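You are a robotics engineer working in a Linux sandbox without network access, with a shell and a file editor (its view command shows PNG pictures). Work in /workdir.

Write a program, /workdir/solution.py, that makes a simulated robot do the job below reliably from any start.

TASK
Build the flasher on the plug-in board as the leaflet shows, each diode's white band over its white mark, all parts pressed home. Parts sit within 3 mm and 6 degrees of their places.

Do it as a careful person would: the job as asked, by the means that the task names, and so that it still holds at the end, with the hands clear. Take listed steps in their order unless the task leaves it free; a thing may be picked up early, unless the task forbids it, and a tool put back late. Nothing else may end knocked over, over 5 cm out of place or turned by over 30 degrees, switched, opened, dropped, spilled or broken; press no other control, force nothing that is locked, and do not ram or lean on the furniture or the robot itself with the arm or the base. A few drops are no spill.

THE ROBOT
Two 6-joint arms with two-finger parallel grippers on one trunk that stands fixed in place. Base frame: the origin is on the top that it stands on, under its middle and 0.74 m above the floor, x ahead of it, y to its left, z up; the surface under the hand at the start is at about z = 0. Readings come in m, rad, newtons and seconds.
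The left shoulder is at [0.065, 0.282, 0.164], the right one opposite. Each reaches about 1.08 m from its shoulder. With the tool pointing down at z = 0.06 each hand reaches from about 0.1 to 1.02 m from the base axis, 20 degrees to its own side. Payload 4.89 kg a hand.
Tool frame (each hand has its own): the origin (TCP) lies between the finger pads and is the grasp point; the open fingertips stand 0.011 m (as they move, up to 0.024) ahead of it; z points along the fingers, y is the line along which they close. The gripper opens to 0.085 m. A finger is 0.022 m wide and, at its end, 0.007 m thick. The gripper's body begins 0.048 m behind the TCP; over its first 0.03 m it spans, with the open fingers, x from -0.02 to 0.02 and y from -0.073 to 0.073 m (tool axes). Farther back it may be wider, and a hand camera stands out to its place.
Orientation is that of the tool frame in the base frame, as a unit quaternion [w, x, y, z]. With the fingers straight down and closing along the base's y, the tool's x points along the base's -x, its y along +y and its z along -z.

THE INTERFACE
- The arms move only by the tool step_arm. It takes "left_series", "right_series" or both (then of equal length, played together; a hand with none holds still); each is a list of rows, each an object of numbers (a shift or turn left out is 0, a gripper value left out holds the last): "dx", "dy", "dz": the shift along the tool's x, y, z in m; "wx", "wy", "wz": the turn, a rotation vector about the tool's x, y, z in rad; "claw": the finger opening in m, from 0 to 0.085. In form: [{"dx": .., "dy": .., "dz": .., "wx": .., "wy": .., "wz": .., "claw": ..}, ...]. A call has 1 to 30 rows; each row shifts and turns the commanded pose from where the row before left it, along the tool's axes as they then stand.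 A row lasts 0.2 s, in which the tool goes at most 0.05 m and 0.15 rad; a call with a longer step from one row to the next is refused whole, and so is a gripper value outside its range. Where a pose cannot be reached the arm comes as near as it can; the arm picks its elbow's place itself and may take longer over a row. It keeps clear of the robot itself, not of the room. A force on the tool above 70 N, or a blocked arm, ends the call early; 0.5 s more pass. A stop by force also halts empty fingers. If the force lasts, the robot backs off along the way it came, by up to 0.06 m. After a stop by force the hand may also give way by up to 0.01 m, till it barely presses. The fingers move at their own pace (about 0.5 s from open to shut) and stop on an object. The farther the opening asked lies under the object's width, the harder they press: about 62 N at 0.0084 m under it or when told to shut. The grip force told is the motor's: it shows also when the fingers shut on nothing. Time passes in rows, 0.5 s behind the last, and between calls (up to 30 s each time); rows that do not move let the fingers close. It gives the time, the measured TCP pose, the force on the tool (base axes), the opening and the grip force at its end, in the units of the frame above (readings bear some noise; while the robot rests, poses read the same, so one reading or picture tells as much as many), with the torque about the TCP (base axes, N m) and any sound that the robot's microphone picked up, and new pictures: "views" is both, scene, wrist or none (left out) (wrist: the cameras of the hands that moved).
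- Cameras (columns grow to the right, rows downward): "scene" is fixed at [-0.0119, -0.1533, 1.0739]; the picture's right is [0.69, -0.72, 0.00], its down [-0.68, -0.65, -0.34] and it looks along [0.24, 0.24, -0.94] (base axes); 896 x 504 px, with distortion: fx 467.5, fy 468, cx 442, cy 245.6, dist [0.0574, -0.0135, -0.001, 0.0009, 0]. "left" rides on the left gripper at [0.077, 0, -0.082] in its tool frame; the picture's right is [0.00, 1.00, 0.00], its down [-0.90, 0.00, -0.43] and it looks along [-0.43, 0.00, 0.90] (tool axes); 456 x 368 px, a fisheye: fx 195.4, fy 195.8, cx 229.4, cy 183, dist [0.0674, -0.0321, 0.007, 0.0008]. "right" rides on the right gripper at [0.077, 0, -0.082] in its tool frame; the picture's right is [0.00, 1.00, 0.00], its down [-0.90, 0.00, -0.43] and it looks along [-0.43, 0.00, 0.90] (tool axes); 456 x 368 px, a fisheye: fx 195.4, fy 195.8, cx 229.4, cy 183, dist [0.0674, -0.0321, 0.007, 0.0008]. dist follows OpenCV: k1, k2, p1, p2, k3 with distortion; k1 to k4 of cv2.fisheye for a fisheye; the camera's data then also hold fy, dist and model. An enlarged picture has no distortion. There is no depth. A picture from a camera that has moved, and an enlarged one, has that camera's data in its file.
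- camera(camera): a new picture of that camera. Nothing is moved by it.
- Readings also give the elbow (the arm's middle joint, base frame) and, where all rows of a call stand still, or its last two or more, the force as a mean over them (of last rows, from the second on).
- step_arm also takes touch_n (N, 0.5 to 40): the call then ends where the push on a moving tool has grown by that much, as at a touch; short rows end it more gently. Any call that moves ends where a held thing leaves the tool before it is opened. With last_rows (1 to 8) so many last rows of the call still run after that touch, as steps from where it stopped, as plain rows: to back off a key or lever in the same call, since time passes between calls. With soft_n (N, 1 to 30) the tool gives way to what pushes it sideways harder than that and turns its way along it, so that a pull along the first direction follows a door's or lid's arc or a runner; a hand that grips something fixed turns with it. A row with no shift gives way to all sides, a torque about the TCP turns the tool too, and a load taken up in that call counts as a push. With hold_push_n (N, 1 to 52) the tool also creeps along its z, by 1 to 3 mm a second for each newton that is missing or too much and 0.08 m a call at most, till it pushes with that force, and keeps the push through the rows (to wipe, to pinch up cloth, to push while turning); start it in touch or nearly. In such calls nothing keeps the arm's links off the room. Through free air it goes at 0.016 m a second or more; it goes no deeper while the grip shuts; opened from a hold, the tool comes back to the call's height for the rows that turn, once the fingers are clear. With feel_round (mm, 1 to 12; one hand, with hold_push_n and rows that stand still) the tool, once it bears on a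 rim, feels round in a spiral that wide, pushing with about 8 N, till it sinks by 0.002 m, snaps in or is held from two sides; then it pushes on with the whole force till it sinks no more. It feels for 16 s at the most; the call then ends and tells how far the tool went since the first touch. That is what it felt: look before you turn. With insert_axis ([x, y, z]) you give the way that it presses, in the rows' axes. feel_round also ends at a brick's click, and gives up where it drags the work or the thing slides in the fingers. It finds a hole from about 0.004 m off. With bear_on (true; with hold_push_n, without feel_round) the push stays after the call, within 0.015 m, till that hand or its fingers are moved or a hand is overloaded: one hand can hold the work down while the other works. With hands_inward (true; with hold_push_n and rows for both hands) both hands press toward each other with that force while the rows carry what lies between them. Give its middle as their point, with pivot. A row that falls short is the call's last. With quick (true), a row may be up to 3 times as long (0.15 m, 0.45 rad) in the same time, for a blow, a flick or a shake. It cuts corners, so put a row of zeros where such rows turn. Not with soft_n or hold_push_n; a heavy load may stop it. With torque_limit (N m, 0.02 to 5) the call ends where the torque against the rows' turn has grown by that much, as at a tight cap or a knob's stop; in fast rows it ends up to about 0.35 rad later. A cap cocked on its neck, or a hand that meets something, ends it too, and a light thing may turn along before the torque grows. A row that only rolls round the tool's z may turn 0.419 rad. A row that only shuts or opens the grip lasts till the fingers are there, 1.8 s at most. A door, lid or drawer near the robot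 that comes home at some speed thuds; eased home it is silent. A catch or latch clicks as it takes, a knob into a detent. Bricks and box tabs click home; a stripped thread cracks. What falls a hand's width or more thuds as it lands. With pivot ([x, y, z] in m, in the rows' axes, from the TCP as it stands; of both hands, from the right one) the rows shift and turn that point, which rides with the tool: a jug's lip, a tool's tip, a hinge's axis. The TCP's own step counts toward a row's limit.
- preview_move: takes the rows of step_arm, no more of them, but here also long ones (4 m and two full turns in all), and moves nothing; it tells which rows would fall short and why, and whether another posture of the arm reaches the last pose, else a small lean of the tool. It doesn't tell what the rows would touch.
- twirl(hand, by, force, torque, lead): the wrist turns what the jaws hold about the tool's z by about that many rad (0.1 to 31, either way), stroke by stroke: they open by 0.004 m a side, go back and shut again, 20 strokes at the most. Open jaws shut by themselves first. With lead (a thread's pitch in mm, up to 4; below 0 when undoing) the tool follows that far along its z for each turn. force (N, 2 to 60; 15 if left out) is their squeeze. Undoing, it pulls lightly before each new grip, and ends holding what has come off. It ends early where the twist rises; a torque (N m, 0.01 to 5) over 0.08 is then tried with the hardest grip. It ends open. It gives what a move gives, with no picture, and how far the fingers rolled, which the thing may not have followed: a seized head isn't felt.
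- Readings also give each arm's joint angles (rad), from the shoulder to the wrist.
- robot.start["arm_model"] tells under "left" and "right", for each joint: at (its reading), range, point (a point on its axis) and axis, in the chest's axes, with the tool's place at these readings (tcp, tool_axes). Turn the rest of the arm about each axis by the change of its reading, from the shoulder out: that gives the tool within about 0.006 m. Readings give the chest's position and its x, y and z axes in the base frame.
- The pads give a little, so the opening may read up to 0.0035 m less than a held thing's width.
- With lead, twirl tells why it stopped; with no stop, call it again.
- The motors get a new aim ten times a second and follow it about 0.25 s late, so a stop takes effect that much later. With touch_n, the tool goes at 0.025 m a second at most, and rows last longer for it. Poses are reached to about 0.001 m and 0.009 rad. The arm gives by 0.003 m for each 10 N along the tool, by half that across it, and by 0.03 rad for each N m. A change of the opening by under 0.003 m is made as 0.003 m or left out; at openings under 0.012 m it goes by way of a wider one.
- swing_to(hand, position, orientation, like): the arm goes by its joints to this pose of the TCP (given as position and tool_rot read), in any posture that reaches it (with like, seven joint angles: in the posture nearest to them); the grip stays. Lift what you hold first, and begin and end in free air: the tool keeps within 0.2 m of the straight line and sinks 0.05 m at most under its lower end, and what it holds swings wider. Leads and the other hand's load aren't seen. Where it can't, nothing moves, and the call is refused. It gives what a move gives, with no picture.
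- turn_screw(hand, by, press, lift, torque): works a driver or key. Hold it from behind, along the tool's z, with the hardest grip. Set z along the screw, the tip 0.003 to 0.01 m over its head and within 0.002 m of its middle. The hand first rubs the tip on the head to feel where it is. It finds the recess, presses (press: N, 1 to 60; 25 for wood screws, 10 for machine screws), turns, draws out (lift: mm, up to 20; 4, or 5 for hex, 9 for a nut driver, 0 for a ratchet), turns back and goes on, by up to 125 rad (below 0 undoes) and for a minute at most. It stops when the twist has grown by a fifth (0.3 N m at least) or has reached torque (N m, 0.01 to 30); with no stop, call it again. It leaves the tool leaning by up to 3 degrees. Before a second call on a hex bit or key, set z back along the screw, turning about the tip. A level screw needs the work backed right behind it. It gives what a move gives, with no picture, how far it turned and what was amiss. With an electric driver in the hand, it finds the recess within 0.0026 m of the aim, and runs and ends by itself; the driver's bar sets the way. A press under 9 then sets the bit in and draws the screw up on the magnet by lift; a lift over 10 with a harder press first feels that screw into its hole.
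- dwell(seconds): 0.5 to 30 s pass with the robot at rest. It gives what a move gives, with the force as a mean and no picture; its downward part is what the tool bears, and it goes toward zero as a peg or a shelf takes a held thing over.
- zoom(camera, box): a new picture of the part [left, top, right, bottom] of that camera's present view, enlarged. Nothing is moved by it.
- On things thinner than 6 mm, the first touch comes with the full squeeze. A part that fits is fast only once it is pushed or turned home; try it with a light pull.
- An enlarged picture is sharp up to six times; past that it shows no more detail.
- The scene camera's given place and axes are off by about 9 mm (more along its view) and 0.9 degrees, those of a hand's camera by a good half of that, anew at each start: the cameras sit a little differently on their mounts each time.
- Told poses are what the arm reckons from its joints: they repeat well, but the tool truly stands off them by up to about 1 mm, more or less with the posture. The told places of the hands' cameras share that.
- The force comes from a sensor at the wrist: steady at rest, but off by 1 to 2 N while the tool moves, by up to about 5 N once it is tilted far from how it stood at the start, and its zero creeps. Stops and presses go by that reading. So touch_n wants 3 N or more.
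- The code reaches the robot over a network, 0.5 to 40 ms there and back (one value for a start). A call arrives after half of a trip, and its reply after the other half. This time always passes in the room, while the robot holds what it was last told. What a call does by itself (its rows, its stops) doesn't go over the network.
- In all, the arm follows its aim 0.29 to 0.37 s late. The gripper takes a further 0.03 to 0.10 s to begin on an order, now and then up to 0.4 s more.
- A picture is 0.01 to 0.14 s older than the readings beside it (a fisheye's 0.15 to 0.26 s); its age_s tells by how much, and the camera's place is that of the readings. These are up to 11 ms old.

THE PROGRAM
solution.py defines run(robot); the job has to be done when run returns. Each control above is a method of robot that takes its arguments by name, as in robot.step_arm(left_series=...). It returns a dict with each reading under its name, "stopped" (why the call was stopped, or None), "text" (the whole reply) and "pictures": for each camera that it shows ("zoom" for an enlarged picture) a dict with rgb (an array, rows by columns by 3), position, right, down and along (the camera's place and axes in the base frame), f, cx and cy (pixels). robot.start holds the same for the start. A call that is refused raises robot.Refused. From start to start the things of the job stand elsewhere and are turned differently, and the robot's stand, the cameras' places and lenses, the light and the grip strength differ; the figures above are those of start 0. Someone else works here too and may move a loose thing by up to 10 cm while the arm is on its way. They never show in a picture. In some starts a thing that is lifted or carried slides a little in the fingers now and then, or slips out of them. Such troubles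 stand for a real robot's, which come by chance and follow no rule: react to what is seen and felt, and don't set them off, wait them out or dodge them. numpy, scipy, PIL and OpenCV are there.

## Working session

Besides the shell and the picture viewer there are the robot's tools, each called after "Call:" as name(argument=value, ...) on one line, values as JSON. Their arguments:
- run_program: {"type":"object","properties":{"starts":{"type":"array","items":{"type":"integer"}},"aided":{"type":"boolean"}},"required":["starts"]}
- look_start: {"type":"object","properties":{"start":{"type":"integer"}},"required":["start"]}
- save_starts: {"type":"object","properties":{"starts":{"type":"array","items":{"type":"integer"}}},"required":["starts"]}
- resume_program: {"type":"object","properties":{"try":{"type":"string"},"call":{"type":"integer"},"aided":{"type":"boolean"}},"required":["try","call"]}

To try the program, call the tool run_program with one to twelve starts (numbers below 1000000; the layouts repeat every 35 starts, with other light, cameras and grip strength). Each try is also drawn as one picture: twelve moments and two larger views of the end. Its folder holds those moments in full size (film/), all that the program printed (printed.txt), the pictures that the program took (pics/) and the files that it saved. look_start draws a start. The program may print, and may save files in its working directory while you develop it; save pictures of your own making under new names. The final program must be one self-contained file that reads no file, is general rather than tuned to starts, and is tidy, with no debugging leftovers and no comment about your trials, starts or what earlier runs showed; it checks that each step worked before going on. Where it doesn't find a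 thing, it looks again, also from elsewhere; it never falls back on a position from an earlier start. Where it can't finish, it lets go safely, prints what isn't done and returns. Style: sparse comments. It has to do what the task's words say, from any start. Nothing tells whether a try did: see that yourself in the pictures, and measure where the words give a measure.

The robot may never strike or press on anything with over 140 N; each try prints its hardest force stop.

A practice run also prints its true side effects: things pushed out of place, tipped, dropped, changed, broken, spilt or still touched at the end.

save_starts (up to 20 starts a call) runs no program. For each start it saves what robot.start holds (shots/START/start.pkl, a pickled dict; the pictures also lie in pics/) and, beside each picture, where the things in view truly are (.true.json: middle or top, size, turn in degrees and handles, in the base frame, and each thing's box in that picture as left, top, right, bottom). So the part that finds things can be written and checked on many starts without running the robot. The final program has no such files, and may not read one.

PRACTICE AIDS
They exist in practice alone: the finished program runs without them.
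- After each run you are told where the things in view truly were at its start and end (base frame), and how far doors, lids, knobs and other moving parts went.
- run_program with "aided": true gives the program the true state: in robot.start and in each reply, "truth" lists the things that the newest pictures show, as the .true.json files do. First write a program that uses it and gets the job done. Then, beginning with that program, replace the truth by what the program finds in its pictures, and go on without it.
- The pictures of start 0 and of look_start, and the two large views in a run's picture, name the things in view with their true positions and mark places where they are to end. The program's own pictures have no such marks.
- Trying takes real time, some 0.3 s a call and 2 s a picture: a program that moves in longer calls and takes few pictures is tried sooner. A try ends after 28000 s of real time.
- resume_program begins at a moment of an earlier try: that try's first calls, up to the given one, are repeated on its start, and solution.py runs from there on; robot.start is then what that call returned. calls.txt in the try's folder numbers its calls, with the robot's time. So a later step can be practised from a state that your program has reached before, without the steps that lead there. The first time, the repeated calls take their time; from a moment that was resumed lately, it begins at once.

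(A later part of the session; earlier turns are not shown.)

```bash
cd /workdir; ls; wc -l src/*
```

```text
ba.py
ba2.py
base.py
build.py
dev
dv.py
ed.py
fl.py
g.py
kin.py
lg.py
m.py
mk.sh
mont.py
pics
pr.py
runs
sh.py
shots
sol.py
solution.py
src
start0
sv.py
t1.py
t10.py
t11.py
t12.py
t13.py
t2.py
t3.py
t4.py
t5.py
t6.py
t7.py
t8.py
t9.py
truth.py
unused.py
v
xp.py
    58 src/10_head.py
   216 src/20_geom.py
   150 src/30_arm.py
   144 src/40_view.py
   323 src/50_fit.py
   189 src/60_hand.py
   163 src/70_bench.py
    94 src/75_survey.py
    37 src/76_find.py
   131 src/78_check.py
   178 src/80_holds.py
   256 src/85_work.py
   130 src/90_run.py
  2069 total
```

```bash
cd /workdir; cat src/10_head.py src/60_hand.py src/85_work.py
```

```text
"""Builds the flasher: one hand picks each part up, the other takes it by its top and plugs it in."""
import functools
import itertools
from collections import namedtuple

import cv2
import numpy as np
from scipy.optimize import least_squares
from scipy.spatial.transform import Rotation

MM = 1e-3
HANDS = ("left", "right")
X, Y, Z = np.eye(3)
RNG = np.random.default_rng(0)

# The board's frame: origin in the middle of its top, x toward the +9 V rail, y to the left.
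BOARD_SIZE = np.array([230, 280, 22]) * MM
HOLDER_SIZE = np.array([236, 118, 20]) * MM
LEAFLET_SIZE = np.array([2, 420, 297]) * MM
LEAFLET_LEAN = np.radians(27)

# The leaflet's steps: colour, place on the board (mm) and the turn of the part's long axis (degrees).
STEPS = [
    [("white", -46, 0, 90), ("white", -96, 48, 90), ("white", -96, -48, 90)],
    [("black", -62, 106, 0), ("black", -62, -94, 0)],
    [("orange", -18, 62, 90), ("orange", -18, -62, 90)],
    [("green", 18, -100, 0), ("red", 18, 100, 0)],
    [("blue", 68, 35, 0), ("blue", 68, -35, 0)],
    [("beige", 68, 100, 0), ("beige", 68, -100, 0)],
]
SLOTS = [slot for step in STEPS for slot in step]
NAMES = {"white": "link plug", "black": "transistor", "orange": "capacitor", "green": "green diode",
         "red": "red diode", "blue": "blue resistor", "beige": "beige resistor"}
DIODES = ("green", "red")

# A part's frame: origin in the middle of its body, x along it, pins toward -z, a diode's band toward -x.
PIN_LENGTH, PIN_RADIUS = 16 * MM, 2 * MM


def half_size(colour):
    return np.array([17, 15, 12.5] if colour == "black" else [19, 9, 12.5]) * MM


def pin_places(colour):
    return np.array([(-11, -6), (11, -6), (0, 9)] if colour == "black" else [(-9.5, 0), (9.5, 0)]) * MM


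class Setback(Exception):
    """A step that did not work and may be tried again."""


class Slip(Exception):
    """A part has left the fingers."""

    def __init__(self, part):
        self.part = part


# ---------------------------------------------------------------- hands

class Hand:
    """One arm with its gripper and camera. Poses and joint angles here are the true ones, as calibrated."""

    def __init__(self, robot, name):
        self.robot, self.name, self.arm = robot, name, Arm(robot.start, name)
        self.lens = robot.start["pictures"][name]
        self.offsets, self.grey = np.zeros(6), np.full(3, np.log(190), np.float32)
        self.opening, self.load, self.sightings, self.tried = 0.085, None, [], []
        self.read(robot.start)
        self.aim = self.told
        self.told_mount = inverse(self.told) @ told_camera(self.lens)
        self.mount = self.told_mount

    def read(self, reply):
        w, x, y, z = reply[self.name + "_tool_rot"]
        self.told = pose(Rotation.from_quat([x, y, z, w]).as_matrix(), reply[self.name + "_position"])
        self.joints = np.array(reply[self.name + "_joint angles"])[[0, 1, 3, 4, 5, 6]]
        self.told[:3, :3] = self.arm.forward(self.joints)[:3, :3]
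        self.width = reply[self.name + "_gripper_width"]

    def corrected(self, told, joints):
        return self.arm.forward(joints + self.offsets) @ inverse(self.arm.forward(joints)) @ told

    @property
    def q(self):
        return self.joints + self.offsets

    @property
    def tool(self):
        return self.corrected(self.told, self.joints)

    def shape(self, opening=None):
        """Gripper and load in the tool's frame."""
        solids = gripper_solids(self.opening if opening is None else opening)
        return solids if self.load is None else join(solids, placed(self.load.grip, self.load.shape))

    def solids(self, q=None):
        """The room that the arm's moving links, the gripper and its load need."""
        return join(*self.arm.solids(self.q if q is None else q, self.shape()))

    def body(self, q=None):
        """The arm as it hides things from a camera."""
        return join(self.arm.stand, *self.arm.solids(self.q if q is None else q, gripper_solids(self.opening), 0))

    def release(self):
        part, self.load = self.load, None
        part.pose, part.grip, part.views = self.tool @ part.grip, None, []
        return part

    def follow(self, path, claw=None, pushing=False, **options):
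        """Sends the arm through these joint angles, a row each. Returns the last reply."""
        aims = self.arm.forward(np.asarray(path) - self.offsets)
        while len(aims):
            gap, angle = apart(self.aim, aims[0])
            lead = int(max(gap / 0.048, angle / 0.145))
            aims = np.concatenate([between(self.aim, aims[0], np.arange(1, lead + 1) / (lead + 1)), aims])
            batch, aims = aims[:30], aims[30:]
            moves = inverse(np.concatenate([self.aim[None], batch[:-1]])) @ batch
            rows = [dict(zip(("dx", "dy", "dz", "wx", "wy", "wz"), map(float, row)))
                    for row in np.c_[moves[:, :3, 3], rotvec(moves[:, :3, :3])]]
            if claw is not None:
                rows[0]["claw"] = self.opening = float(claw)
            reply = self.robot.step_arm(**{self.name + "_series": rows}, **options)
            self.read(reply)
            self.aim = batch[-1]
            gap, angle = apart(self.aim, self.told)
            if reply["stopped"] or (gap > 0.008 and not pushing) or angle > 0.06:
                self.aim = self.told
                break
            if not pushing and not len(aims):
                self.aim = pose(between(self.aim, self.told, 0.25)[:3, :3],
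                                between(self.aim, self.told, min(0.2 + 0.4 * gap / MM, 0.9))[:3, 3])
        self.check_load()
        return reply

    def check_load(self):
        if self.load is not None and self.width < 2 * MM:
            self.opening = 0.0
            raise Slip(self.release())

    def travel(self, corners, pace=1.0, claw=None):
        """Follows a route. Where the arm falls short it backs off a little. Returns whether it arrived."""
        path = np.concatenate([self.arm.steps(a, b, 0.045 * pace, 0.135 * pace) for a, b in zip(corners, corners[1:])])
        path = np.concatenate([corners[:1], path])
        reply = self.follow(np.concatenate([path[1:-1], [0.3 * path[-2] + 0.7 * path[-1]], [path[-1]] * 3]), claw)
        if reply["stopped"]:
            raise Setback(f"the {self.name} arm was stopped")
        if np.abs(self.q - path[-1]).max() < 0.05:
            return True
        reached = np.abs(path - self.q).max(1).argmin()
        self.follow(path[np.maximum(reached - np.array([1, 2, 2]), 0)])
        return False

    def line(self, goal, step=0.02, rest=1, claw=None, **options):
        """Moves the tool straight to a pose."""
        start = self.corrected(self.aim, self.joints)
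        gap, angle = apart(start, goal)
        count = int(max(gap / step, angle / 0.1)) + 1
        path = self.arm.solve(between(start, goal, np.minimum(np.arange(1, count + rest + 1) / count, 1)), strict=False)
        if not np.isfinite(path).all():
            raise Setback("a pose is out of reach")
        return self.follow(path, claw, **options)

    def creep(self, goal):
        """Moves slowly to a pose unless something is in the way. Returns whether it got there."""
        for _ in range(3):
            gap = apart(self.tool, goal)[0]
            reply = self.line(goal, touch_n=6)
            if not reply["stopped"] or not 2 * MM < apart(self.tool, goal)[0] < gap - 3 * MM:
                break
        if not reply["stopped"] and apart(self.tool, goal)[0] > MM:
            self.line(goal, touch_n=6)
        return apart(self.tool, goal)[0] < 3 * MM

    def feel(self):
        """Feels round for the sockets under a part that bears on the board."""
        reply = self.robot.step_arm(**{self.name + "_series": [{"dz": 0.0}] * 5}, hold_push_n=12, feel_round=4,
                                    insert_axis=(-self.tool[2, :3]).tolist())
        self.read(reply)
        self.aim = self.told
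        self.check_load()
        return reply

    def claw(self, opening):
        self.read(self.robot.step_arm(**{self.name + "_series": [{"claw": float(opening)}]}))
        self.opening = self.width

    def look(self, middle, radius):
        """An enlarged picture of a ball about this point, or None if it lies outside the camera's view."""
        local = carry(inverse(self.tool @ self.mount), middle[None])[0]
        if local[2] < 0.64 * np.linalg.norm(local):
            return None
        flat = local[:2] / local[2]
        reach = radius / local[2] * np.sqrt(1 + flat @ flat)
        sides = np.c_[flat + reach * np.array([(-1, 0), (0, -1), (1, 0), (0, 1)]), np.ones(4)]
        pixels = fisheye_pixels(self.lens, sides)
        height, width = self.lens["rgb"].shape[:2]
        window = np.clip([pixels[0, 0], pixels[1, 1], pixels[2, 0], pixels[3, 1]], 0, [width, height] * 2)
        if min(window[2:] - window[:2]) < 16:
            return None
        picture = self.robot.zoom(camera=self.name, box=[int(round(v)) for v in window])["pictures"]["zoom"]
        told = told_camera(picture) @ inverse(self.told_mount)
        view = View(picture, self.corrected(told, self.joints) @ self.mount, self)
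        view.told, view.joints = told, self.joints
        return view

    def lookouts(self, target, distances, slants, headings=12):
        """Joint angles from which the camera has a point in the open part of its view, with the camera's poses."""
        circle = np.arange(headings) * 2 * np.pi / headings
        distance, slant, around, turn, off = grid(distances, np.radians(slants), circle, circle, np.radians([0, 22])).T
        toward = -np.c_[np.sin(slant) * np.cos(around), np.sin(slant) * np.sin(around), np.cos(slant)]
        turns = axes_from(toward, np.c_[np.cos(turn), np.sin(turn), 0 * turn]) @ about(X, -off)
        cameras = pose(turns, target - toward * distance[:, None])
        q = self.arm.solve(cameras @ inverse(self.mount))
        keep = np.isfinite(q[:, 0]) & ((slant > 0) | (around == 0))
        return q[keep], cameras[keep]


def calibrate(hands, board):
    """Fits the cameras' mounts, the joints' zeros and the board's pose to the sockets seen."""
    sightings = [sighting for hand in hands for sighting in hand.sightings]

    def apply(values):
        for k, hand in enumerate(hands):
            hand.mount = hand.told_mount @ nudge(values[4 + 12 * k:10 + 12 * k])
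            hand.offsets = values[10 + 12 * k:16 + 12 * k]
        for view, _, _ in sightings:
            view.camera = view.hand.corrected(view.told, view.joints) @ view.hand.mount
        return level_pose(values)

    def misses(values):
        sockets = carry(apply(values), SOCKETS)
        seen = [(view.project(sockets[found])[0] - pixels).ravel() for view, found, pixels in sightings]
        return np.concatenate(seen + [0.3 * (values - prior) / spread])

    prior = np.r_[board[:2, 3], BOARD_SIZE[2], heading(board), np.zeros(24)]
    spread = np.r_[1, 1, 0.0005, 1, ([0.006] * 3 + [0.01] * 3 + [0.0015] * 6) * 2]
    board = apply(least_squares(misses, prior, loss="soft_l1", f_scale=0.5, x_scale=MM).x)
    points = carry(board, grid(np.linspace(-0.1, 0.1, 21), np.linspace(-0.13, 0.13, 27), [0]))
    for hand in hands:
        greys = [view.sample(view.soft(1), points[None])[0, view.shows(points, 3) & view.open_to(points)]
                 for view, _, _ in hand.sightings]
        if greys:
            hand.grey = np.log(np.median(np.concatenate(greys), 0))
    return board


# ---------------------------------------------------------------- handling parts

def open_and_leave(hand, way):
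    hand.claw(min(hand.width + 0.012, 0.085))
    part = hand.release()
    hand.line(way, rest=2)
    return part


def pick_up(bench, pick):
    hand, part = pick.hand, pick.part
    hand.tried.append(part.pose @ pick.hold)
    bench.go(hand, hand.arm.solve(part.pose @ pick.hold @ BACK), claw=pick.opening)
    view, before = bench.look(hand, part.middle, 0.045), part.pose
    if view is None or not confirm(bench, part, [view]):
        bench.parts.remove(part)
        refresh(bench, part.middle)
        raise Setback(f"the {NAMES[part.colour]} is not where it was")
    if apart(before, part.pose)[1] > 1:
        raise Setback(f"the {NAMES[part.colour]} lies the other way round")
    tool = part.pose @ pick.hold
    hand.line(tool @ shift(-0.045 * Z))
    if not hand.creep(tool):
        hand.line(tool @ BACK)
        refresh(bench, part.middle, 0.08)
        raise Setback("the fingers met something")
    hand.claw(0)
    if hand.width < 0.01:
        hand.claw(pick.opening)
        hand.line(tool @ BACK)
        bench.parts.remove(part)
        refresh(bench, part.middle)
        raise Setback("the fingers shut on nothing")
    hand.load, part.grip, part.moves = part, inverse(hand.tool) @ part.pose, 0
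    hand.line(HOVER @ tool, step=0.015, rest=2)
    part.square = pick.width is not None and abs(hand.width - pick.width) < 2.5 * MM
    if part.square:
        part.grip = squared(part.grip)


def meeting(bench, giver, hold, width, above):
    """Joint angles at which one hand can take the part from the other: (cost, the giver's, the taker's), or None."""
    taker, part, count = bench.other(giver), giver.load, 4000
    own = inverse(part.grip)
    frame = axes_from(own[:3, 2] - hold[:3, 2], own[:3, 2] + hold[:3, 2] + 0.01 * hold[:3, 0])
    across = unit(taker.arm.side * Y + RNG.normal(size=(count, 3)) * [0.8, 0.3, 0.2])
    roll = RNG.normal(size=count) * RNG.choice([0.2, 0.6, 2], count)
    offset = RNG.uniform([-0.1, -0.2, 0.07], [0.1, 0.2, 0.24], (count, 3))
    places = pose(axes_from(across, -Z) @ about(Z, roll) @ frame.T, bench.common_ground() + offset)
    gives, takes = places @ own, places @ hold
    give, take = reach_all(giver, gives, gives @ BACK), reach_all(taker, takes, takes @ BACK)
    cost = (0.3 * np.abs(give[0] - giver.q).max(1) + 0.3 * np.abs(take[0] - above).max(1) + 4 * offset[:, 2]
            + 2 * np.hypot(*offset[:, :2].T) + 0.5 * (1 + gives[:, 2, 2]) ** 2 + 0.5 * (1 + takes[:, 2, 2]) ** 2)
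    order = np.argsort(cost)[:min(np.isfinite(cost).sum(), 400)]
    shapes = giver.shape(giver.width + 0.012), gripper_solids(width + 0.012)
    for first in range(0, len(order), 40):
        batch = order[first:first + 40]
        room = [hand.arm.room(q[batch], shape, bench.obstacles(hand, arm=False))
                for hand, both, shape in zip((giver, taker), (give, take), shapes) for q in both]
        for k in batch[np.min(room, 0) > 0.02]:
            gaps = [clearance(join(*hand.arm.solids(q, shape[:0])), join(*bench.other(hand).arm.solids(rival, other)))
                    for hand, both, shape, rival, other in ((giver, give, shapes[0], take[0, k], shapes[1]),
                                                            (taker, take, shapes[1], give[0, k], shapes[0]))
                    for q in both[:, k]]
            if min(gaps) > 0.008:
                return cost[k], give[0, k], take[1, k]
    return None


def hand_over(bench, giver, slots):
    """Passes the part to the other hand, which takes it from its top. Returns whether there was a way to."""
    taker, part, options = bench.other(giver), giver.load, []

    def passes(hold, width):
        return can_pass(inverse(part.grip)[None], np.array([giver.width]), hold, width)[0]

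    for hold, width, extra in zip(*top_holds(part.colour), (0, 0, 1, 1)):
        places = seats(bench, taker, part, slots, hold, width) if passes(hold, width) else []
        plan = places and meeting(bench, giver, hold, width, places[0][2])
        if plan:
            options.append((plan[0] + extra, hold, width, *plan[1:]))
    if not options:
        return False
    _, hold, width, give, take = min(options, key=lambda option: option[0])
    bench.go(giver, give, pace=0.8)
    bench.go(taker, take, claw=width + 0.012)
    planned = giver.tool @ part.grip
    seen = measure_grip(bench, giver)
    if seen is None or apart(seen, planned)[1] > 0.5 or not passes(hold, width):
        return True
    taker.line(seen @ hold @ shift(-0.03 * Z))
    if taker.creep(seen @ hold):
        taker.claw(0)
    if abs(taker.width - width) > 2.5 * MM:
        taker.claw(width + 0.012)
        taker.line(seen @ hold @ BACK)
        raise Setback("the handover failed")
    giver.claw(min(giver.width + 0.012, 0.085))
    giver.load, taker.load = None, part
    part.grip = squared(inverse(taker.tool) @ seen)
    giver.line(giver.tool @ BACK, rest=2)
    measure_grip(bench, taker)
    return True


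def socket_offset(bench, hand, slot):
    """How far the sockets at a slot seem to lie from where they are thought to be."""
    middle = carry(bench.board, slot_sockets(slot)).mean(0)
    view, places = bench.look(hand, middle, 0.06), carry(bench.board, SOCKETS)
    if view is None:
        return np.zeros(3)
    places = places[np.linalg.norm(places - middle, axis=1) < 0.08]
    load = placed(hand.tool @ hand.load.grip, hand.load.shape)
    rims = places[:, None] + grid([-4 * MM, 4 * MM], [-4 * MM, 4 * MM], [MM])
    places = places[view.open_to(rims, join(load, bench.things())).all(1)]
    found, pixels = find_sockets(view, places, 3.5 * MM)
    return np.median(view.on_level(pixels, middle[2]) - places[found], 0) if len(found) else np.zeros(3)


def press(hand, part, seat):
    """Pushes a part ever harder toward a pose until it has snapped in and sinks no more."""
    for depth in (0.012, 0.016, 0.019, 0.022):
        height = hand.tool[2, 3]
        reply = hand.line(shift(-depth * Z) @ seat, step=0.004, pushing=True)
        part.snapped |= "snap" in reply["text"]
        if reply["stopped"] or (part.snapped and height - hand.tool[2, 3] < 0.4 * MM):
            break
    hand.line(shift(-2 * MM * Z) @ hand.tool, step=0.01, pushing=True)


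def press_home(bench, part):
    """Presses a plugged part down with shut fingers. Returns whether it then sits at its full depth."""
    def within(distance):
        return abs(hand.tool[2, 3] - tool[2, 3]) < distance

    turns = about(Z, np.arange(4) * np.pi / 2) @ about(Y, np.pi)
    tools = bench.board @ slot_pose(part.slot) @ pose(turns, (half_size(part.colour)[2] + fingertip(0)) * Z)
    options = []
    for hand in bench.hands:
        for tool, low, high in zip(tools, *reach_all(hand, tools, HOVER @ tools)):
            if np.isfinite(low[0]) and bench.room(hand, [low, high], gripper_solids(0), [part]).min() > 4 * MM:
                options.append((np.abs(high - hand.q).max(), hand, tool, high))
    if not options:
        raise Setback("the part is out of reach")
    _, hand, tool, above = min(options, key=lambda option: option[0])
    bench.go(hand, above, claw=0)
    hand.line(shift(0.02 * Z) @ tool)
    hand.line(shift(-0.003 * Z) @ tool, step=0.004, touch_n=5)
    if within(0.0135):
        press(hand, part, tool)
    home = within(3.5 * MM if part.snapped else 2 * MM)
    hand.line(HOVER @ tool)
    return home


def plug_in(bench, hand, slots):
    """Plugs the held part into one of these slots. Returns whether the hand's hold allows that."""
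    part = hand.load

    def nearest_seat():
        hold = inverse(part.grip)
        places = seats(bench, hand, part, slots, hold, hand.width) if from_top(hold, hand.width, slack=2) else []
        return min(places, key=lambda place: np.abs(place[2] - hand.q).max(), default=None)

    def outside():
        return hand.tool[2, 3] - tool[2, 3] > 0.0128

    place = nearest_seat()
    if place is None:
        return False
    bench.go(hand, place[2], pace=0.8)
    if part.moves < 5 and not (inspect(bench, hand) and part.lead > SURE):
        raise Setback("the part is hard to see in the fingers")
    place = nearest_seat()
    if place is None:
        return False
    slot, home, above = place
    if np.abs(above - hand.q).max() > 0.05:
        bench.go(hand, above, pace=0.8)
    tool = shift(socket_offset(bench, hand, slot)) @ home @ inverse(part.grip)
    hand.line(shift(0.026 * Z) @ tool, step=0.015)
    hand.line(shift(0.02 * Z) @ tool)
    reply = hand.line(shift(0.005 * Z) @ tool, step=0.004, touch_n=7)
    if outside():
        hand.line(shift(-0.005 * Z) @ hand.tool, pushing=True)
    if outside():
        reply = hand.feel()
    if outside():
        hand.line(HOVER @ tool, step=0.015)
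        part.odds = 0 * part.odds
        raise Setback("the pins missed their sockets")
    seat = shift((tool[2, 3] - hand.tool[2, 3]) * Z) @ hand.tool
    part.snapped = "snap" in reply["text"]
    press(hand, part, seat)
    part.slot = slot
    open_and_leave(hand, HOVER @ seat)
    part.pose = home
    part.views = list(filter(None, (bench.look(one, part.middle, 0.045) for one in bench.hands)))
    return True


def is_home(height):
    return height is not None and height < 2.5 * MM


def make_sure(bench, part):
    """Checks that a plugged part is home and presses it if not. One that stays amiss counts as loose again."""
    height = standing(bench, part, part.views) if len(part.views) > 1 else None
    if not (is_home(height) and part.snapped):
        height = standing(bench, part, look_round(bench, part.middle, 0.045, 3))
    if height is not None and not (is_home(height) and part.snapped):
        part.snapped, height = press_home(bench, part), 0
    part.checked = is_home(height) and part.snapped
    if not part.checked:
        bench.parts.remove(part)
        refresh(bench, part.middle, 0.08)


def lay_down(bench, hand, slots):
    """Lays the part on a free place of the board or a holder, if possible so that it is easy to go on from there."""
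    part, own = hand.load, inverse(hand.load.grip)
    spots = [carry(T, grid([-0.075, -0.025, 0.025, 0.075], [0], [HOLDER_SIZE[2] / 2])) for T in bench.holders]
    if any(slot[0] == part.colour for slot in slots):
        spots.append(carry(bench.board, grid([0.005], [0], [0])))
    ups = [(-own[:3, 2], 3)] + [(up, cost) for up, cost in ((Y, 0), (-Y, 0), (X, 1), (-X, 1), (-Z, 1))
                                if part.square and -up @ own[:3, 2] > STEEP - 0.05]
    shape, options = join(part.shape, placed(own, finger_solids(hand.width))), []
    for up, cost in ups:
        turn = axes_from(up, own[:3, 1] + 0.1 * own[:3, 0]).T
        lowest = 0.1 - clearance(placed(pose(turn, 0.1 * Z), shape), TABLE, 1)
        yaws = about(Z, heading(bench.board) + np.arange(12) * np.pi / 6)
        places = pose((yaws @ turn)[:, None], np.concatenate(spots) + lowest * Z).reshape(-1, 4, 4)
        q = reach_all(hand, places @ own, HOVER @ places @ own)
        for k in np.nonzero(np.isfinite(q[0, :, 0]))[0]:
            effort = 0.1 * np.abs(q[1, k] - hand.q).max() + RNG.random() / 2
            options.append((cost + effort, places[k], q[:, k], cost < 3))
    loose, chosen = join(TRUNK, *(other.solids() for other in bench.parts if other is not part)), []
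    for cost, place, q, steady in sorted(options, key=lambda option: option[0]):
        shape = hand.shape(hand.width + 0.012)
        if clearance(placed(place @ own, shape), loose) > 0.008 and bench.room(hand, q, shape).min() > -MM:
            onward = best_pick(bench, Part(part.colour, place), slots) if steady else None
            chosen.append((cost / 3 + (onward.cost if onward else 6), place, q[1], steady))
            if len(chosen) == 20 or chosen[-1][0] < 2.2:
                break
    if not chosen:
        raise Setback("there is no place to lay the part down")
    _, place, above, steady = min(chosen, key=lambda option: option[0])
    bench.go(hand, above, pace=0.8)
    hand.line(shift(0.03 * Z) @ place @ own)
    hand.line(shift(0.001 * Z) @ place @ own, touch_n=4)
    open_and_leave(hand, HOVER @ place @ own)
    part.pose = place
    if not steady:
        refresh(bench, part.middle, 0.07)
```

```bash
cd /workdir; cat src/90_run.py src/78_check.py; cat build.py; cat dev/log.py
```

```text
# ---------------------------------------------------------------- the job

def open_slots(bench, step):
    return [slot for slot in step if not any(part.slot == slot and part.checked for part in bench.parts)]


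def fetch(bench, slots):
    """Picks up a part for one of these slots, or else one that is in the way of that part or of its slot."""
    def picks(parts):
        return filter(None, (plan_pick(bench, part, slots) for part in parts))

    def lying_near(places, reach):
        gaps = {part: np.linalg.norm(np.array(places) - part.middle, axis=1).min() for part in bench.loose()}
        return sorted((part for part in gaps if gaps[part] < reach), key=gaps.get)

    wanted = [part for part in bench.loose() if any(slot[0] == part.colour for slot in slots)]
    if not wanted:
        take_stock(bench)
        raise Setback(f"no {NAMES[slots[0][0]]} is in sight")
    ready = [part for part in wanted if has_seat(bench, part, slots)]
    if ready:
        places, reach, trouble = [part.middle for part in ready], 0.075, "lies where the fingers cannot take it"
    else:
        places, reach, trouble = [(bench.board @ slot_pose(slot))[:3, 3] for slot in slots], 0.12, "has no free place"
    pick = min(picks(ready), key=lambda pick: pick.cost, default=None)
    pick = pick or next(picks(part for part in lying_near(places, reach) if part not in ready), None)
    if pick is None:
        refresh(bench, places[0], 0.08)
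        raise Setback(f"the {NAMES[(ready or wanted)[0].colour]} {trouble}")
    pick_up(bench, pick)


def carry_on(bench, hand, slots):
    """Takes the next step with the part that a hand holds."""
    part = hand.load
    part.moves += 1
    wanted = part.square and part.moves < 7 and any(slot[0] == part.colour for slot in slots)
    if not (wanted and (plug_in(bench, hand, slots) or hand_over(bench, hand, slots))):
        lay_down(bench, hand, slots)


def advance(bench, slots):
    """Does the next thing that these open slots call for."""
    holder = next((hand for hand in bench.hands if hand.load), None)
    plugged = next((part for part in bench.parts if part.slot and not part.checked), None)
    try:
        if holder:
            carry_on(bench, holder, slots)
        elif plugged:
            make_sure(bench, plugged)
        else:
            fetch(bench, slots)
    except Slip as slip:
        bench.parts.remove(slip.part)
        refresh(bench, slip.part.middle, 0.16)


def attempt(bench, action):
    """Runs an action. Returns what went wrong, if anything did."""
    try:
        action()
    except (Setback, Slip, bench.robot.Refused, ValueError, IndexError, cv2.error) as trouble:
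        return trouble
    return None


def keep_at(bench, action, done, tries, remedy=None):
    """Repeats an action until it has had its effect. The remedy follows every fourth setback in a row."""
    troubles = []
    for _ in range(tries):
        if done():
            return
        trouble = attempt(bench, action)
        troubles = troubles + [trouble] if trouble else []
        if remedy and troubles and len(troubles) % 4 == 0:
            attempt(bench, remedy)
    if not done():
        raise Setback(troubles[-1] if troubles else "it took too many tries")


def review(bench):
    """Looks the whole board over. Parts that do not seem to be home are left to be checked again."""
    plugged = [part for part in bench.parts if part.checked]
    for part in plugged:
        part.checked, part.views = False, []
    views = look_round(bench, bench.board[:3, 3], 0.15, 3)
    for part in plugged:
        showing = views_of(views, part.middle, bench.screens())
        part.checked = len(showing) > 1 and is_home(standing(bench, part, showing))


def build(bench):
    def fill(slots):
        keep_at(bench, lambda: advance(bench, open_slots(bench, slots)), lambda: not open_slots(bench, slots),
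                30 * len(slots), remedy=lambda: take_stock(bench))

    attempt(bench, lambda: rise(bench))
    keep_at(bench, lambda: find_board(bench), lambda: bench.board is not None, 3)
    keep_at(bench, lambda: take_stock(bench), lambda: bench.parts, 3)
    for step in STEPS:
        fill(step)
    attempt(bench, lambda: review(bench))
    fill(SLOTS)


def withdraw(bench):
    """Sets down whatever is still held and takes both hands off the work."""
    def lower(hand):
        hand.line(shift(-hand.tool[2, 3] * Z) @ hand.tool, touch_n=5)
        open_and_leave(hand, HOVER @ hand.tool)

    for hand in bench.hands:
        for set_down in [lambda: lay_down(bench, hand, [])] * 3 + [lambda: lower(hand)]:
            if hand.load is not None:
                attempt(bench, set_down)
    for hand in bench.hands:
        attempt(bench, lambda: bench.make_way(hand, placed(bench.board, BOARD_SHAPE)))


def run(robot):
    bench = Bench(robot)
    try:
        build(bench)
    except Setback as reason:
        missing = ", ".join(NAMES[slot[0]] for slot in open_slots(bench, SLOTS))
        print(f"Not finished: {reason}. Not plugged in: {missing or 'nothing, but the last check is missing'}.")
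    if bench.board is not None:
        withdraw(bench)


# ---------------------------------------------------------------- checking what is known

def slide_fit(evidence, start, frame, reach, swing):
    """The best pose that a part may have slid and turned to in the plane across a frame's z."""
    ticks, turns = np.arange(-reach, reach + MM / 2, 1.5 * MM), np.radians(np.arange(-swing, swing + 1, 4))
    x, y, turn = grid(ticks, ticks, turns).T
    frame = pose(frame, start[:3, 3])
    trials = frame @ pose(about(Z, turn), np.c_[x, y, 0 * x]) @ inverse(frame) @ start
    scores = evidence.score(trials, 0) + evidence.score(trials, 1, True)
    return trials[np.argmax(scores - np.hypot(x, y) / MM - 25 * np.abs(turn))]


def confirm(bench, part, views):
    """Whether new pictures show a loose part where it is thought to lie. If so, its pose is refined with them."""
    evidence = Evidence(views, part.colour, part.middle, bench.things([part]))
    start = slide_fit(evidence, part.pose, np.eye(3), 3 * MM, 4)
    found = evidence.polish(start, (1, 1, 1, 4, 4, 4))
    if evidence.quality(found) < 0.2 or apart(found, part.pose)[0] > 5 * MM:
        return False
    flip = part.weigh(evidence.score(found @ FLIPS, 1, True))
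    old = sorted(part.views, key=lambda view: np.linalg.norm(view.eye - part.middle) / view.f)[:3]
    evidence = Evidence(views + old, part.colour, part.middle, bench.things([part]))
    found = evidence.polish(found @ flip, (2, 2, 2, 5, 5, 5), (1.5, 1, 0.6), [0.2] * len(views) + [1] * len(old))
    part.pose, part.views = evidence.settle(found, floor_at(part.middle, bench.ground())), views + old
    return True


def measure_grip(bench, hand):
    """Finds with both cameras how a part sits in the fingers. Returns its pose as the other hand has it, or None."""
    part, start = hand.load, hand.tool @ hand.load.grip
    views = [bench.look(one, start[:3, 3], 0.045) for one in (hand, bench.other(hand))]
    if None in views:
        return None
    evidence = Evidence(views, part.colour, start[:3, 3], bench.things(), shaded=True)
    start = slide_fit(evidence, start, hand.tool[:3, :3] @ about(X, np.pi / 2), 12 * MM, 24)
    closing = np.eye(3)[np.abs(part.grip[1, :3]).argmax()]
    found = evidence.polish(start, np.r_[3 - 2.5 * closing, 0.5 + 6 * closing], slack=[0.05, 1.5])
    seen = evidence.polish(found, (2, 2, 2, 0.3, 0.3, 0.3), (2, 1.2, 0.6), [1.5, 0.05])
    part.quality = max(evidence.quality(T) for T in (found, seen))
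    if part.quality < SEEN:
        return None
    flip = part.weigh(evidence.score(seen @ FLIPS, 1, True))
    part.grip = inverse(hand.tool) @ found @ flip
    return seen @ flip


def inspect(bench, hand):
    """Brings the other hand's camera to a held part and measures the grip."""
    helper, part = bench.other(hand), hand.load

    def from_the_side():
        place = hand.tool @ part.grip
        points = carry(place, grid([-0.015, 0.015], [-0.012, 0.012], [-0.025, 0.01]))

        def penalty(cameras):
            toward = unit(cameras[:, :3, 3] - place[:3, 3])
            return (3 * np.abs(toward @ place[:3, 2]) + 3 * np.abs(np.abs(toward @ hand.tool[:3, 1]) - 0.7)
                    + 4 * (apart(cameras, helper.tool @ helper.mount)[0] < 0.05))

        bench.lookout(helper, points, [0.16, 0.22, 0.3], [45, 65, 80], penalty)

    try:
        from_the_side()
    except Setback:
        q = hand.arm.solve(pose(about(Z, np.arange(8) * np.pi / 4) @ about(Y, np.pi), bench.common_ground() + 0.15 * Z))
        bench.go(hand, q[np.nanargmin(np.abs(q - hand.q).max(1))])
        from_the_side()
    return measure_grip(bench, hand) is not None


def squared(grip):
    """A grip as closing jaws make it: the part square to them and in their middle."""
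    axis = np.abs(grip[1, :3]).argmax()
    closing = grip[:3, axis] * np.sign(grip[1, axis])
    turn = rotation(np.cross(closing, Y)) @ grip[:3, :3]
    return pose(turn, grip[:3, 3] * [1, 0, 1] + (axis == 2) * turn[:, 2] * PIN_LENGTH / 2)


def standing(bench, part, views):
    """How far a plugged part stands above its place in these pictures; None if it is absent or the wrong way round."""
    home = bench.board @ slot_pose(part.slot)
    evidence = Evidence(views, part.colour, home[:3, 3], bench.things([part]))
    trials = shift(np.arange(0, 17, 1.5)[:, None] * MM * Z) @ home
    start = trials[np.argmax(evidence.score(trials, 0) + evidence.score(trials, 1))]
    found = evidence.polish(start, (1, 1, 3, 2, 2, 2))
    scores = evidence.score(found @ FLIPS[[0, 3]])
    if evidence.quality(found) < SEEN or (part.colour in DIODES and scores[1] > scores[0] + SURE):
        return None
    return found[2, 3] - home[2, 3]


def look_round(bench, middle, radius, count):
    """Pictures of a spot from several sides."""
    points, views = middle + grid([-0.6, 0, 0.6], [-0.6, 0, 0.6], [0]) * radius, []
    distances = max(0.16, 2 * radius) + np.array([0, 0.06, 0.15])

    def alike(cameras):
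        ways = unit(cameras[:, :3, 3] - middle)
        return sum(4 * np.maximum(0.8 - np.arccos(ways @ unit(view.eye - middle) * 0.999), 0) for view in views)

    for _ in range(count):
        for hand in sorted(bench.hands, key=lambda hand: np.linalg.norm(hand.tool[:3, 3] - middle)):
            try:
                bench.lookout(hand, points, distances, [0, 18, 36], alike, bench.screens())
            except Setback:
                continue
            views += filter(None, [bench.look(hand, middle, radius)])
            break
    return views


def update(bench, views, middle, reach):
    """Brings the list of loose parts near a place up to date with new pictures."""
    for part in [part for part in bench.loose() if (np.abs(part.middle - middle)[:2] < reach).all()]:
        showing = views_of(views, part.middle, bench.screens())
        if len(showing) >= 2 and not confirm(bench, part, showing):
            bench.parts.remove(part)
    find_parts(bench, views, middle, reach)


def refresh(bench, middle, radius=0.14):
    middle = np.r_[middle[:2], 0.015]
    update(bench, look_round(bench, middle, radius, 3), middle, (radius, radius))


def take_stock(bench):
    views = survey(bench)
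    find_furniture(bench, views)
    update(bench, views, bench.board[:3, 3] - 0.02 * X, (0.36, 0.5))


import sys,glob
# build.py [dev files...]: concatenates src/*.py (+ dev files) into solution.py
s=''.join(open(f).read() for f in sorted(glob.glob('/workdir/src/*.py')))
open('/workdir/sol.py','w').write(s)
if len(sys.argv)>1 and sys.argv[1]=='-n': sys.exit()
for f in sys.argv[1:]: s+='\n\n'+open('/workdir/dev/'+f+'.py').read()
open('/workdir/solution.py','w').write(s.rstrip()+'\n')
import pickle, time, sys, traceback, os
_LOG = open("log.txt", "w", buffering=1); _PK = open("log.pkl", "wb"); _N = [0, 0.0, 0]; _B = []; _E = []; LIMIT = 2200
np.set_printoptions(precision=4, suppress=True, linewidth=200)
def log(*a): print(f"[{_N[2]} {_N[1]:.0f}s]", *a, file=_LOG)
def dump(kind, **d): pickle.dump(dict(kind=kind, call=_N[2], **d), _PK); _PK.flush()
def dump_view(v):
    d = {k: x for k, x in v.__dict__.items() if k in ("camera", "f", "centre", "robot", "told", "joints", "n")}
    d["png"] = cv2.imencode(".png", v.rgb)[1]; d["hand"] = v.hand.name
    return d
def mm(v): return np.round(np.asarray(v) * 1e3, 1).tolist()
def dpose(A, B):
    D = inverse(A) @ B
    return f"d{mm(D[:3, 3])} r{np.round(np.degrees(rotvec(D[:3, :3])), 1).tolist()}"
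def state():
    b = _B[0]
    return dict(board=b.board, holders=b.holders, leaflet=b.leaflet,
                parts=[{**p.__dict__, "views": [v.n for v in p.views]} for p in b.parts],
                hands=[dict(mount=h.mount, offsets=h.offsets, grey=h.grey, opening=h.opening, aim=h.aim, told=h.told, joints=h.joints, width=h.width,
                            tried=h.tried, load=b.parts.index(h.load) if h.load in b.parts else None) for h in b.hands])
_look = Bench.look
def _logged_look(self, hand, middle, radius):
    v = _look(self, hand, middle, radius)
    if v is not None:
        _N[0] += 1; v.n = _N[0]
        dump("view", view=dump_view(v), by=sys._getframe(1).f_code.co_name, middle=middle.copy(), radius=radius)
    return v
Bench.look = _logged_look
_route = Arm.route
def _logged_route(self, *a, **k):
    t = time.process_time(); r = _route(self, *a, **k)
    if r is None or time.process_time() - t > 2:
        log("route", self.side, "failed" if r is None else len(r), round(time.process_time() - t, 1)); dump("route", side=self.side, args=a, kw=k)
    return r
Arm.route = _logged_route
_read = Hand.read
def _logged_read(self, reply):
    _read(self, reply); self.force = np.array(reply[self.name + "_force"])
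Hand.read = _logged_read
_CALLS = open("follow.txt", "w", buffering=1)
_follow = Hand.follow
def _logged_follow(self, path, claw=None, **o):
    goal = self.arm.forward(np.asarray(path)[-1] - self.offsets)
    try: return _follow(self, path, claw, **o)
    finally:
        f = sys._getframe(2)
        print(_N[2], f"{_N[1]:.1f}", self.name[0], f.f_code.co_name, len(path), o or "", mm(self.told[:3, 3]), "miss", mm(self.told[:3, 3] - goal[:3, 3]), round(float(np.degrees(apart(goal, self.told)[1])), 2),
              "F", self.force.round(1).tolist(), "w", mm(self.width), file=_CALLS)
Hand.follow = _logged_follow
def wrap(name, before=None, after=None, keep=False):
    f = globals()[name]
    def g(*a, **k):
        if keep: dump("state", at=name, state=state(), view=_N[0])
        t = time.process_time(); memo = before(*a, **k) if before else None
        try: r = f(*a, **k)
        except (Setback, Slip) as e:
            if keep: _E.append(str(e)[:34] if isinstance(e, Setback) else "slip")
            if keep: log(name, "raised", type(e).__name__, e if isinstance(e, Setback) else mm(e.part.middle))
            raise
        if after: after(memo, r, *a, **k)
        if time.process_time() - t > 8: log(name, "cpu", round(time.process_time() - t))
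        return r
    globals()[name] = g
def _pick(bench, k):
    w = k.part.pose @ k.hold
    log("PICK", k.part.colour, k.hand.name, "rough" if k.width is None else "xyz"[np.abs(k.hold[:3, 1]).argmax()], f"cost {k.cost:.1f} tilt {np.degrees(np.arccos(min(-w[2, 2], 1))):.0f} open {k.opening * 1e3:.0f}", mm(k.part.middle), "up", k.part.pose[2, :3].round(2), f"lead {k.part.lead:.0f}")
wrap("pick_up", _pick)
wrap("fetch", keep=True); wrap("carry_on", keep=True); wrap("make_sure", keep=True); wrap("review", lambda b: log("REVIEW"), keep=True)
def _standing(m, r, bench, part, views):
    log("  standing", part.colour, "NONE" if r is None else mm(r), [v.n for v in views])
    dump("fit", colour=part.colour, pose=part.pose, views=[v.n for v in views], ok=r is not None, by="standing")
wrap("standing", None, _standing)
_advance = advance
def advance(*a):
    try: return _advance(*a)
    except (Setback, TimeoutError): raise
    except Exception:
        log(traceback.format_exc()); _E.append("BUG " + traceback.format_exc()[-80:]); raise
def _confirm(old, r, bench, part, views):
    if not r or len(views) == 1: log("  confirm", part.colour, r, "views", [v.n for v in views], dpose(old, part.pose), f"lead {part.lead:.0f}", "" if r else mm(part.middle))
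    dump("fit", colour=part.colour, pose=part.pose, views=[v.n for v in views], ok=r, by="confirm")
wrap("confirm", lambda b, p, v: p.pose, _confirm)
def _grip(old, r, bench, hand):
    p = hand.load; helper = True
    log("  grip", hand.name[0], "view", _N[0], f"q {p.quality:.2f} lead {p.lead:.0f}", "NONE" if r is None else dpose(old, p.grip), "at", mm(p.grip[:3, 3]), "other " + dpose(hand.tool @ p.grip, r).split(" r")[0] if helper and r is not None else "")
    dump("fit", colour=p.colour, pose=hand.tool @ p.grip, views=[_N[0] - 1, _N[0]] if helper else [_N[0]], ok=r is not None, by="grip")
wrap("measure_grip", lambda b, h: h.load.grip, _grip)
def _seated(m, r, hand, part, seat):
    r = part.snapped
    if hand.load:
        T = inverse(_B[0].board) @ hand.tool @ hand.load.grip
        log("  pressed", r, "off", mm(hand.tool[:3, 3] - seat[:3, 3]), "on board", mm(T[:3, 3]), "F", hand.force.round(1))
wrap("press", None, _seated)
wrap("press_home", lambda b, p: log("PRESS"), lambda m, r, *a: log("  ", r))
wrap("socket_offset", None, lambda m, r, *a: log("  PLUG", a[1].name, a[2], "sockets", mm(r), "view", _N[0]))
wrap("hand_over", lambda b, g, s: log("HANDOVER from", g.name), lambda m, r, *a: r or log("  no way"))
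wrap("lay_down", lambda b, h, s: log("LAY", h.name))
wrap("inspect", lambda b, h: log("INSPECT"))
wrap("refresh", lambda b, m, r=0.14: log("REFRESH", mm(m), r), lambda m, r, b, *a: log("  parts", len(b.parts)))
wrap("take_stock", lambda b: log("STOCK"), lambda m, r, b: log("  parts", len(b.parts), [(p.colour[:3], round(p.quality, 2), round(p.lead)) for p in b.parts]))
class Proxy:
    def __init__(self, robot): self._r = robot; self.start = robot.start; self.Refused = robot.Refused
    def __getattr__(self, name):
        f = getattr(self._r, name)
        def call(**k):
            if _N[1] > LIMIT: raise TimeoutError("dev limit")
            r = f(**k); _N[2] += 1; _N[1] = r.get("time_s", _N[1])
            if (r.get("stopped") and (k.get("touch_n") == 6 or "as much as was asked" not in r["stopped"])) or ("heard" in r["text"] and "heard: snap\n" not in r["text"] + "\n") or "feel_round" in k or "out of reach" in r["text"]:
                if "out of reach" in r["text"]: _E.append("short")
                if "feel_round" in k: _E.append("feel")
                log("   ", name, {a: (len(b) if isinstance(b, list) else b) for a, b in k.items()}, str(r.get("stopped"))[:150], [l for l in r["text"].split("\n") if "heard" in l or "out of reach" in l])
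            return r
        return call
_Bench = Bench.__init__
def _init(self, robot):
    _Bench(self, Proxy(robot)); _B.append(self)
Bench.__init__ = _init
_run = run
def run(robot):
    t = time.time(); dump("start", start=robot.start)
    try: _run(robot)
    except BaseException:
        log(traceback.format_exc()); print(traceback.format_exc()[-600:])
    dump("state", at="end", state=state(), view=_N[0])
    print("seated", sum(p.checked for p in _B[0].parts), "cpu", round(time.process_time()), "wall", round(time.time() - t), "robot", round(_N[1]), {e: _E.count(e) for e in _E})
```

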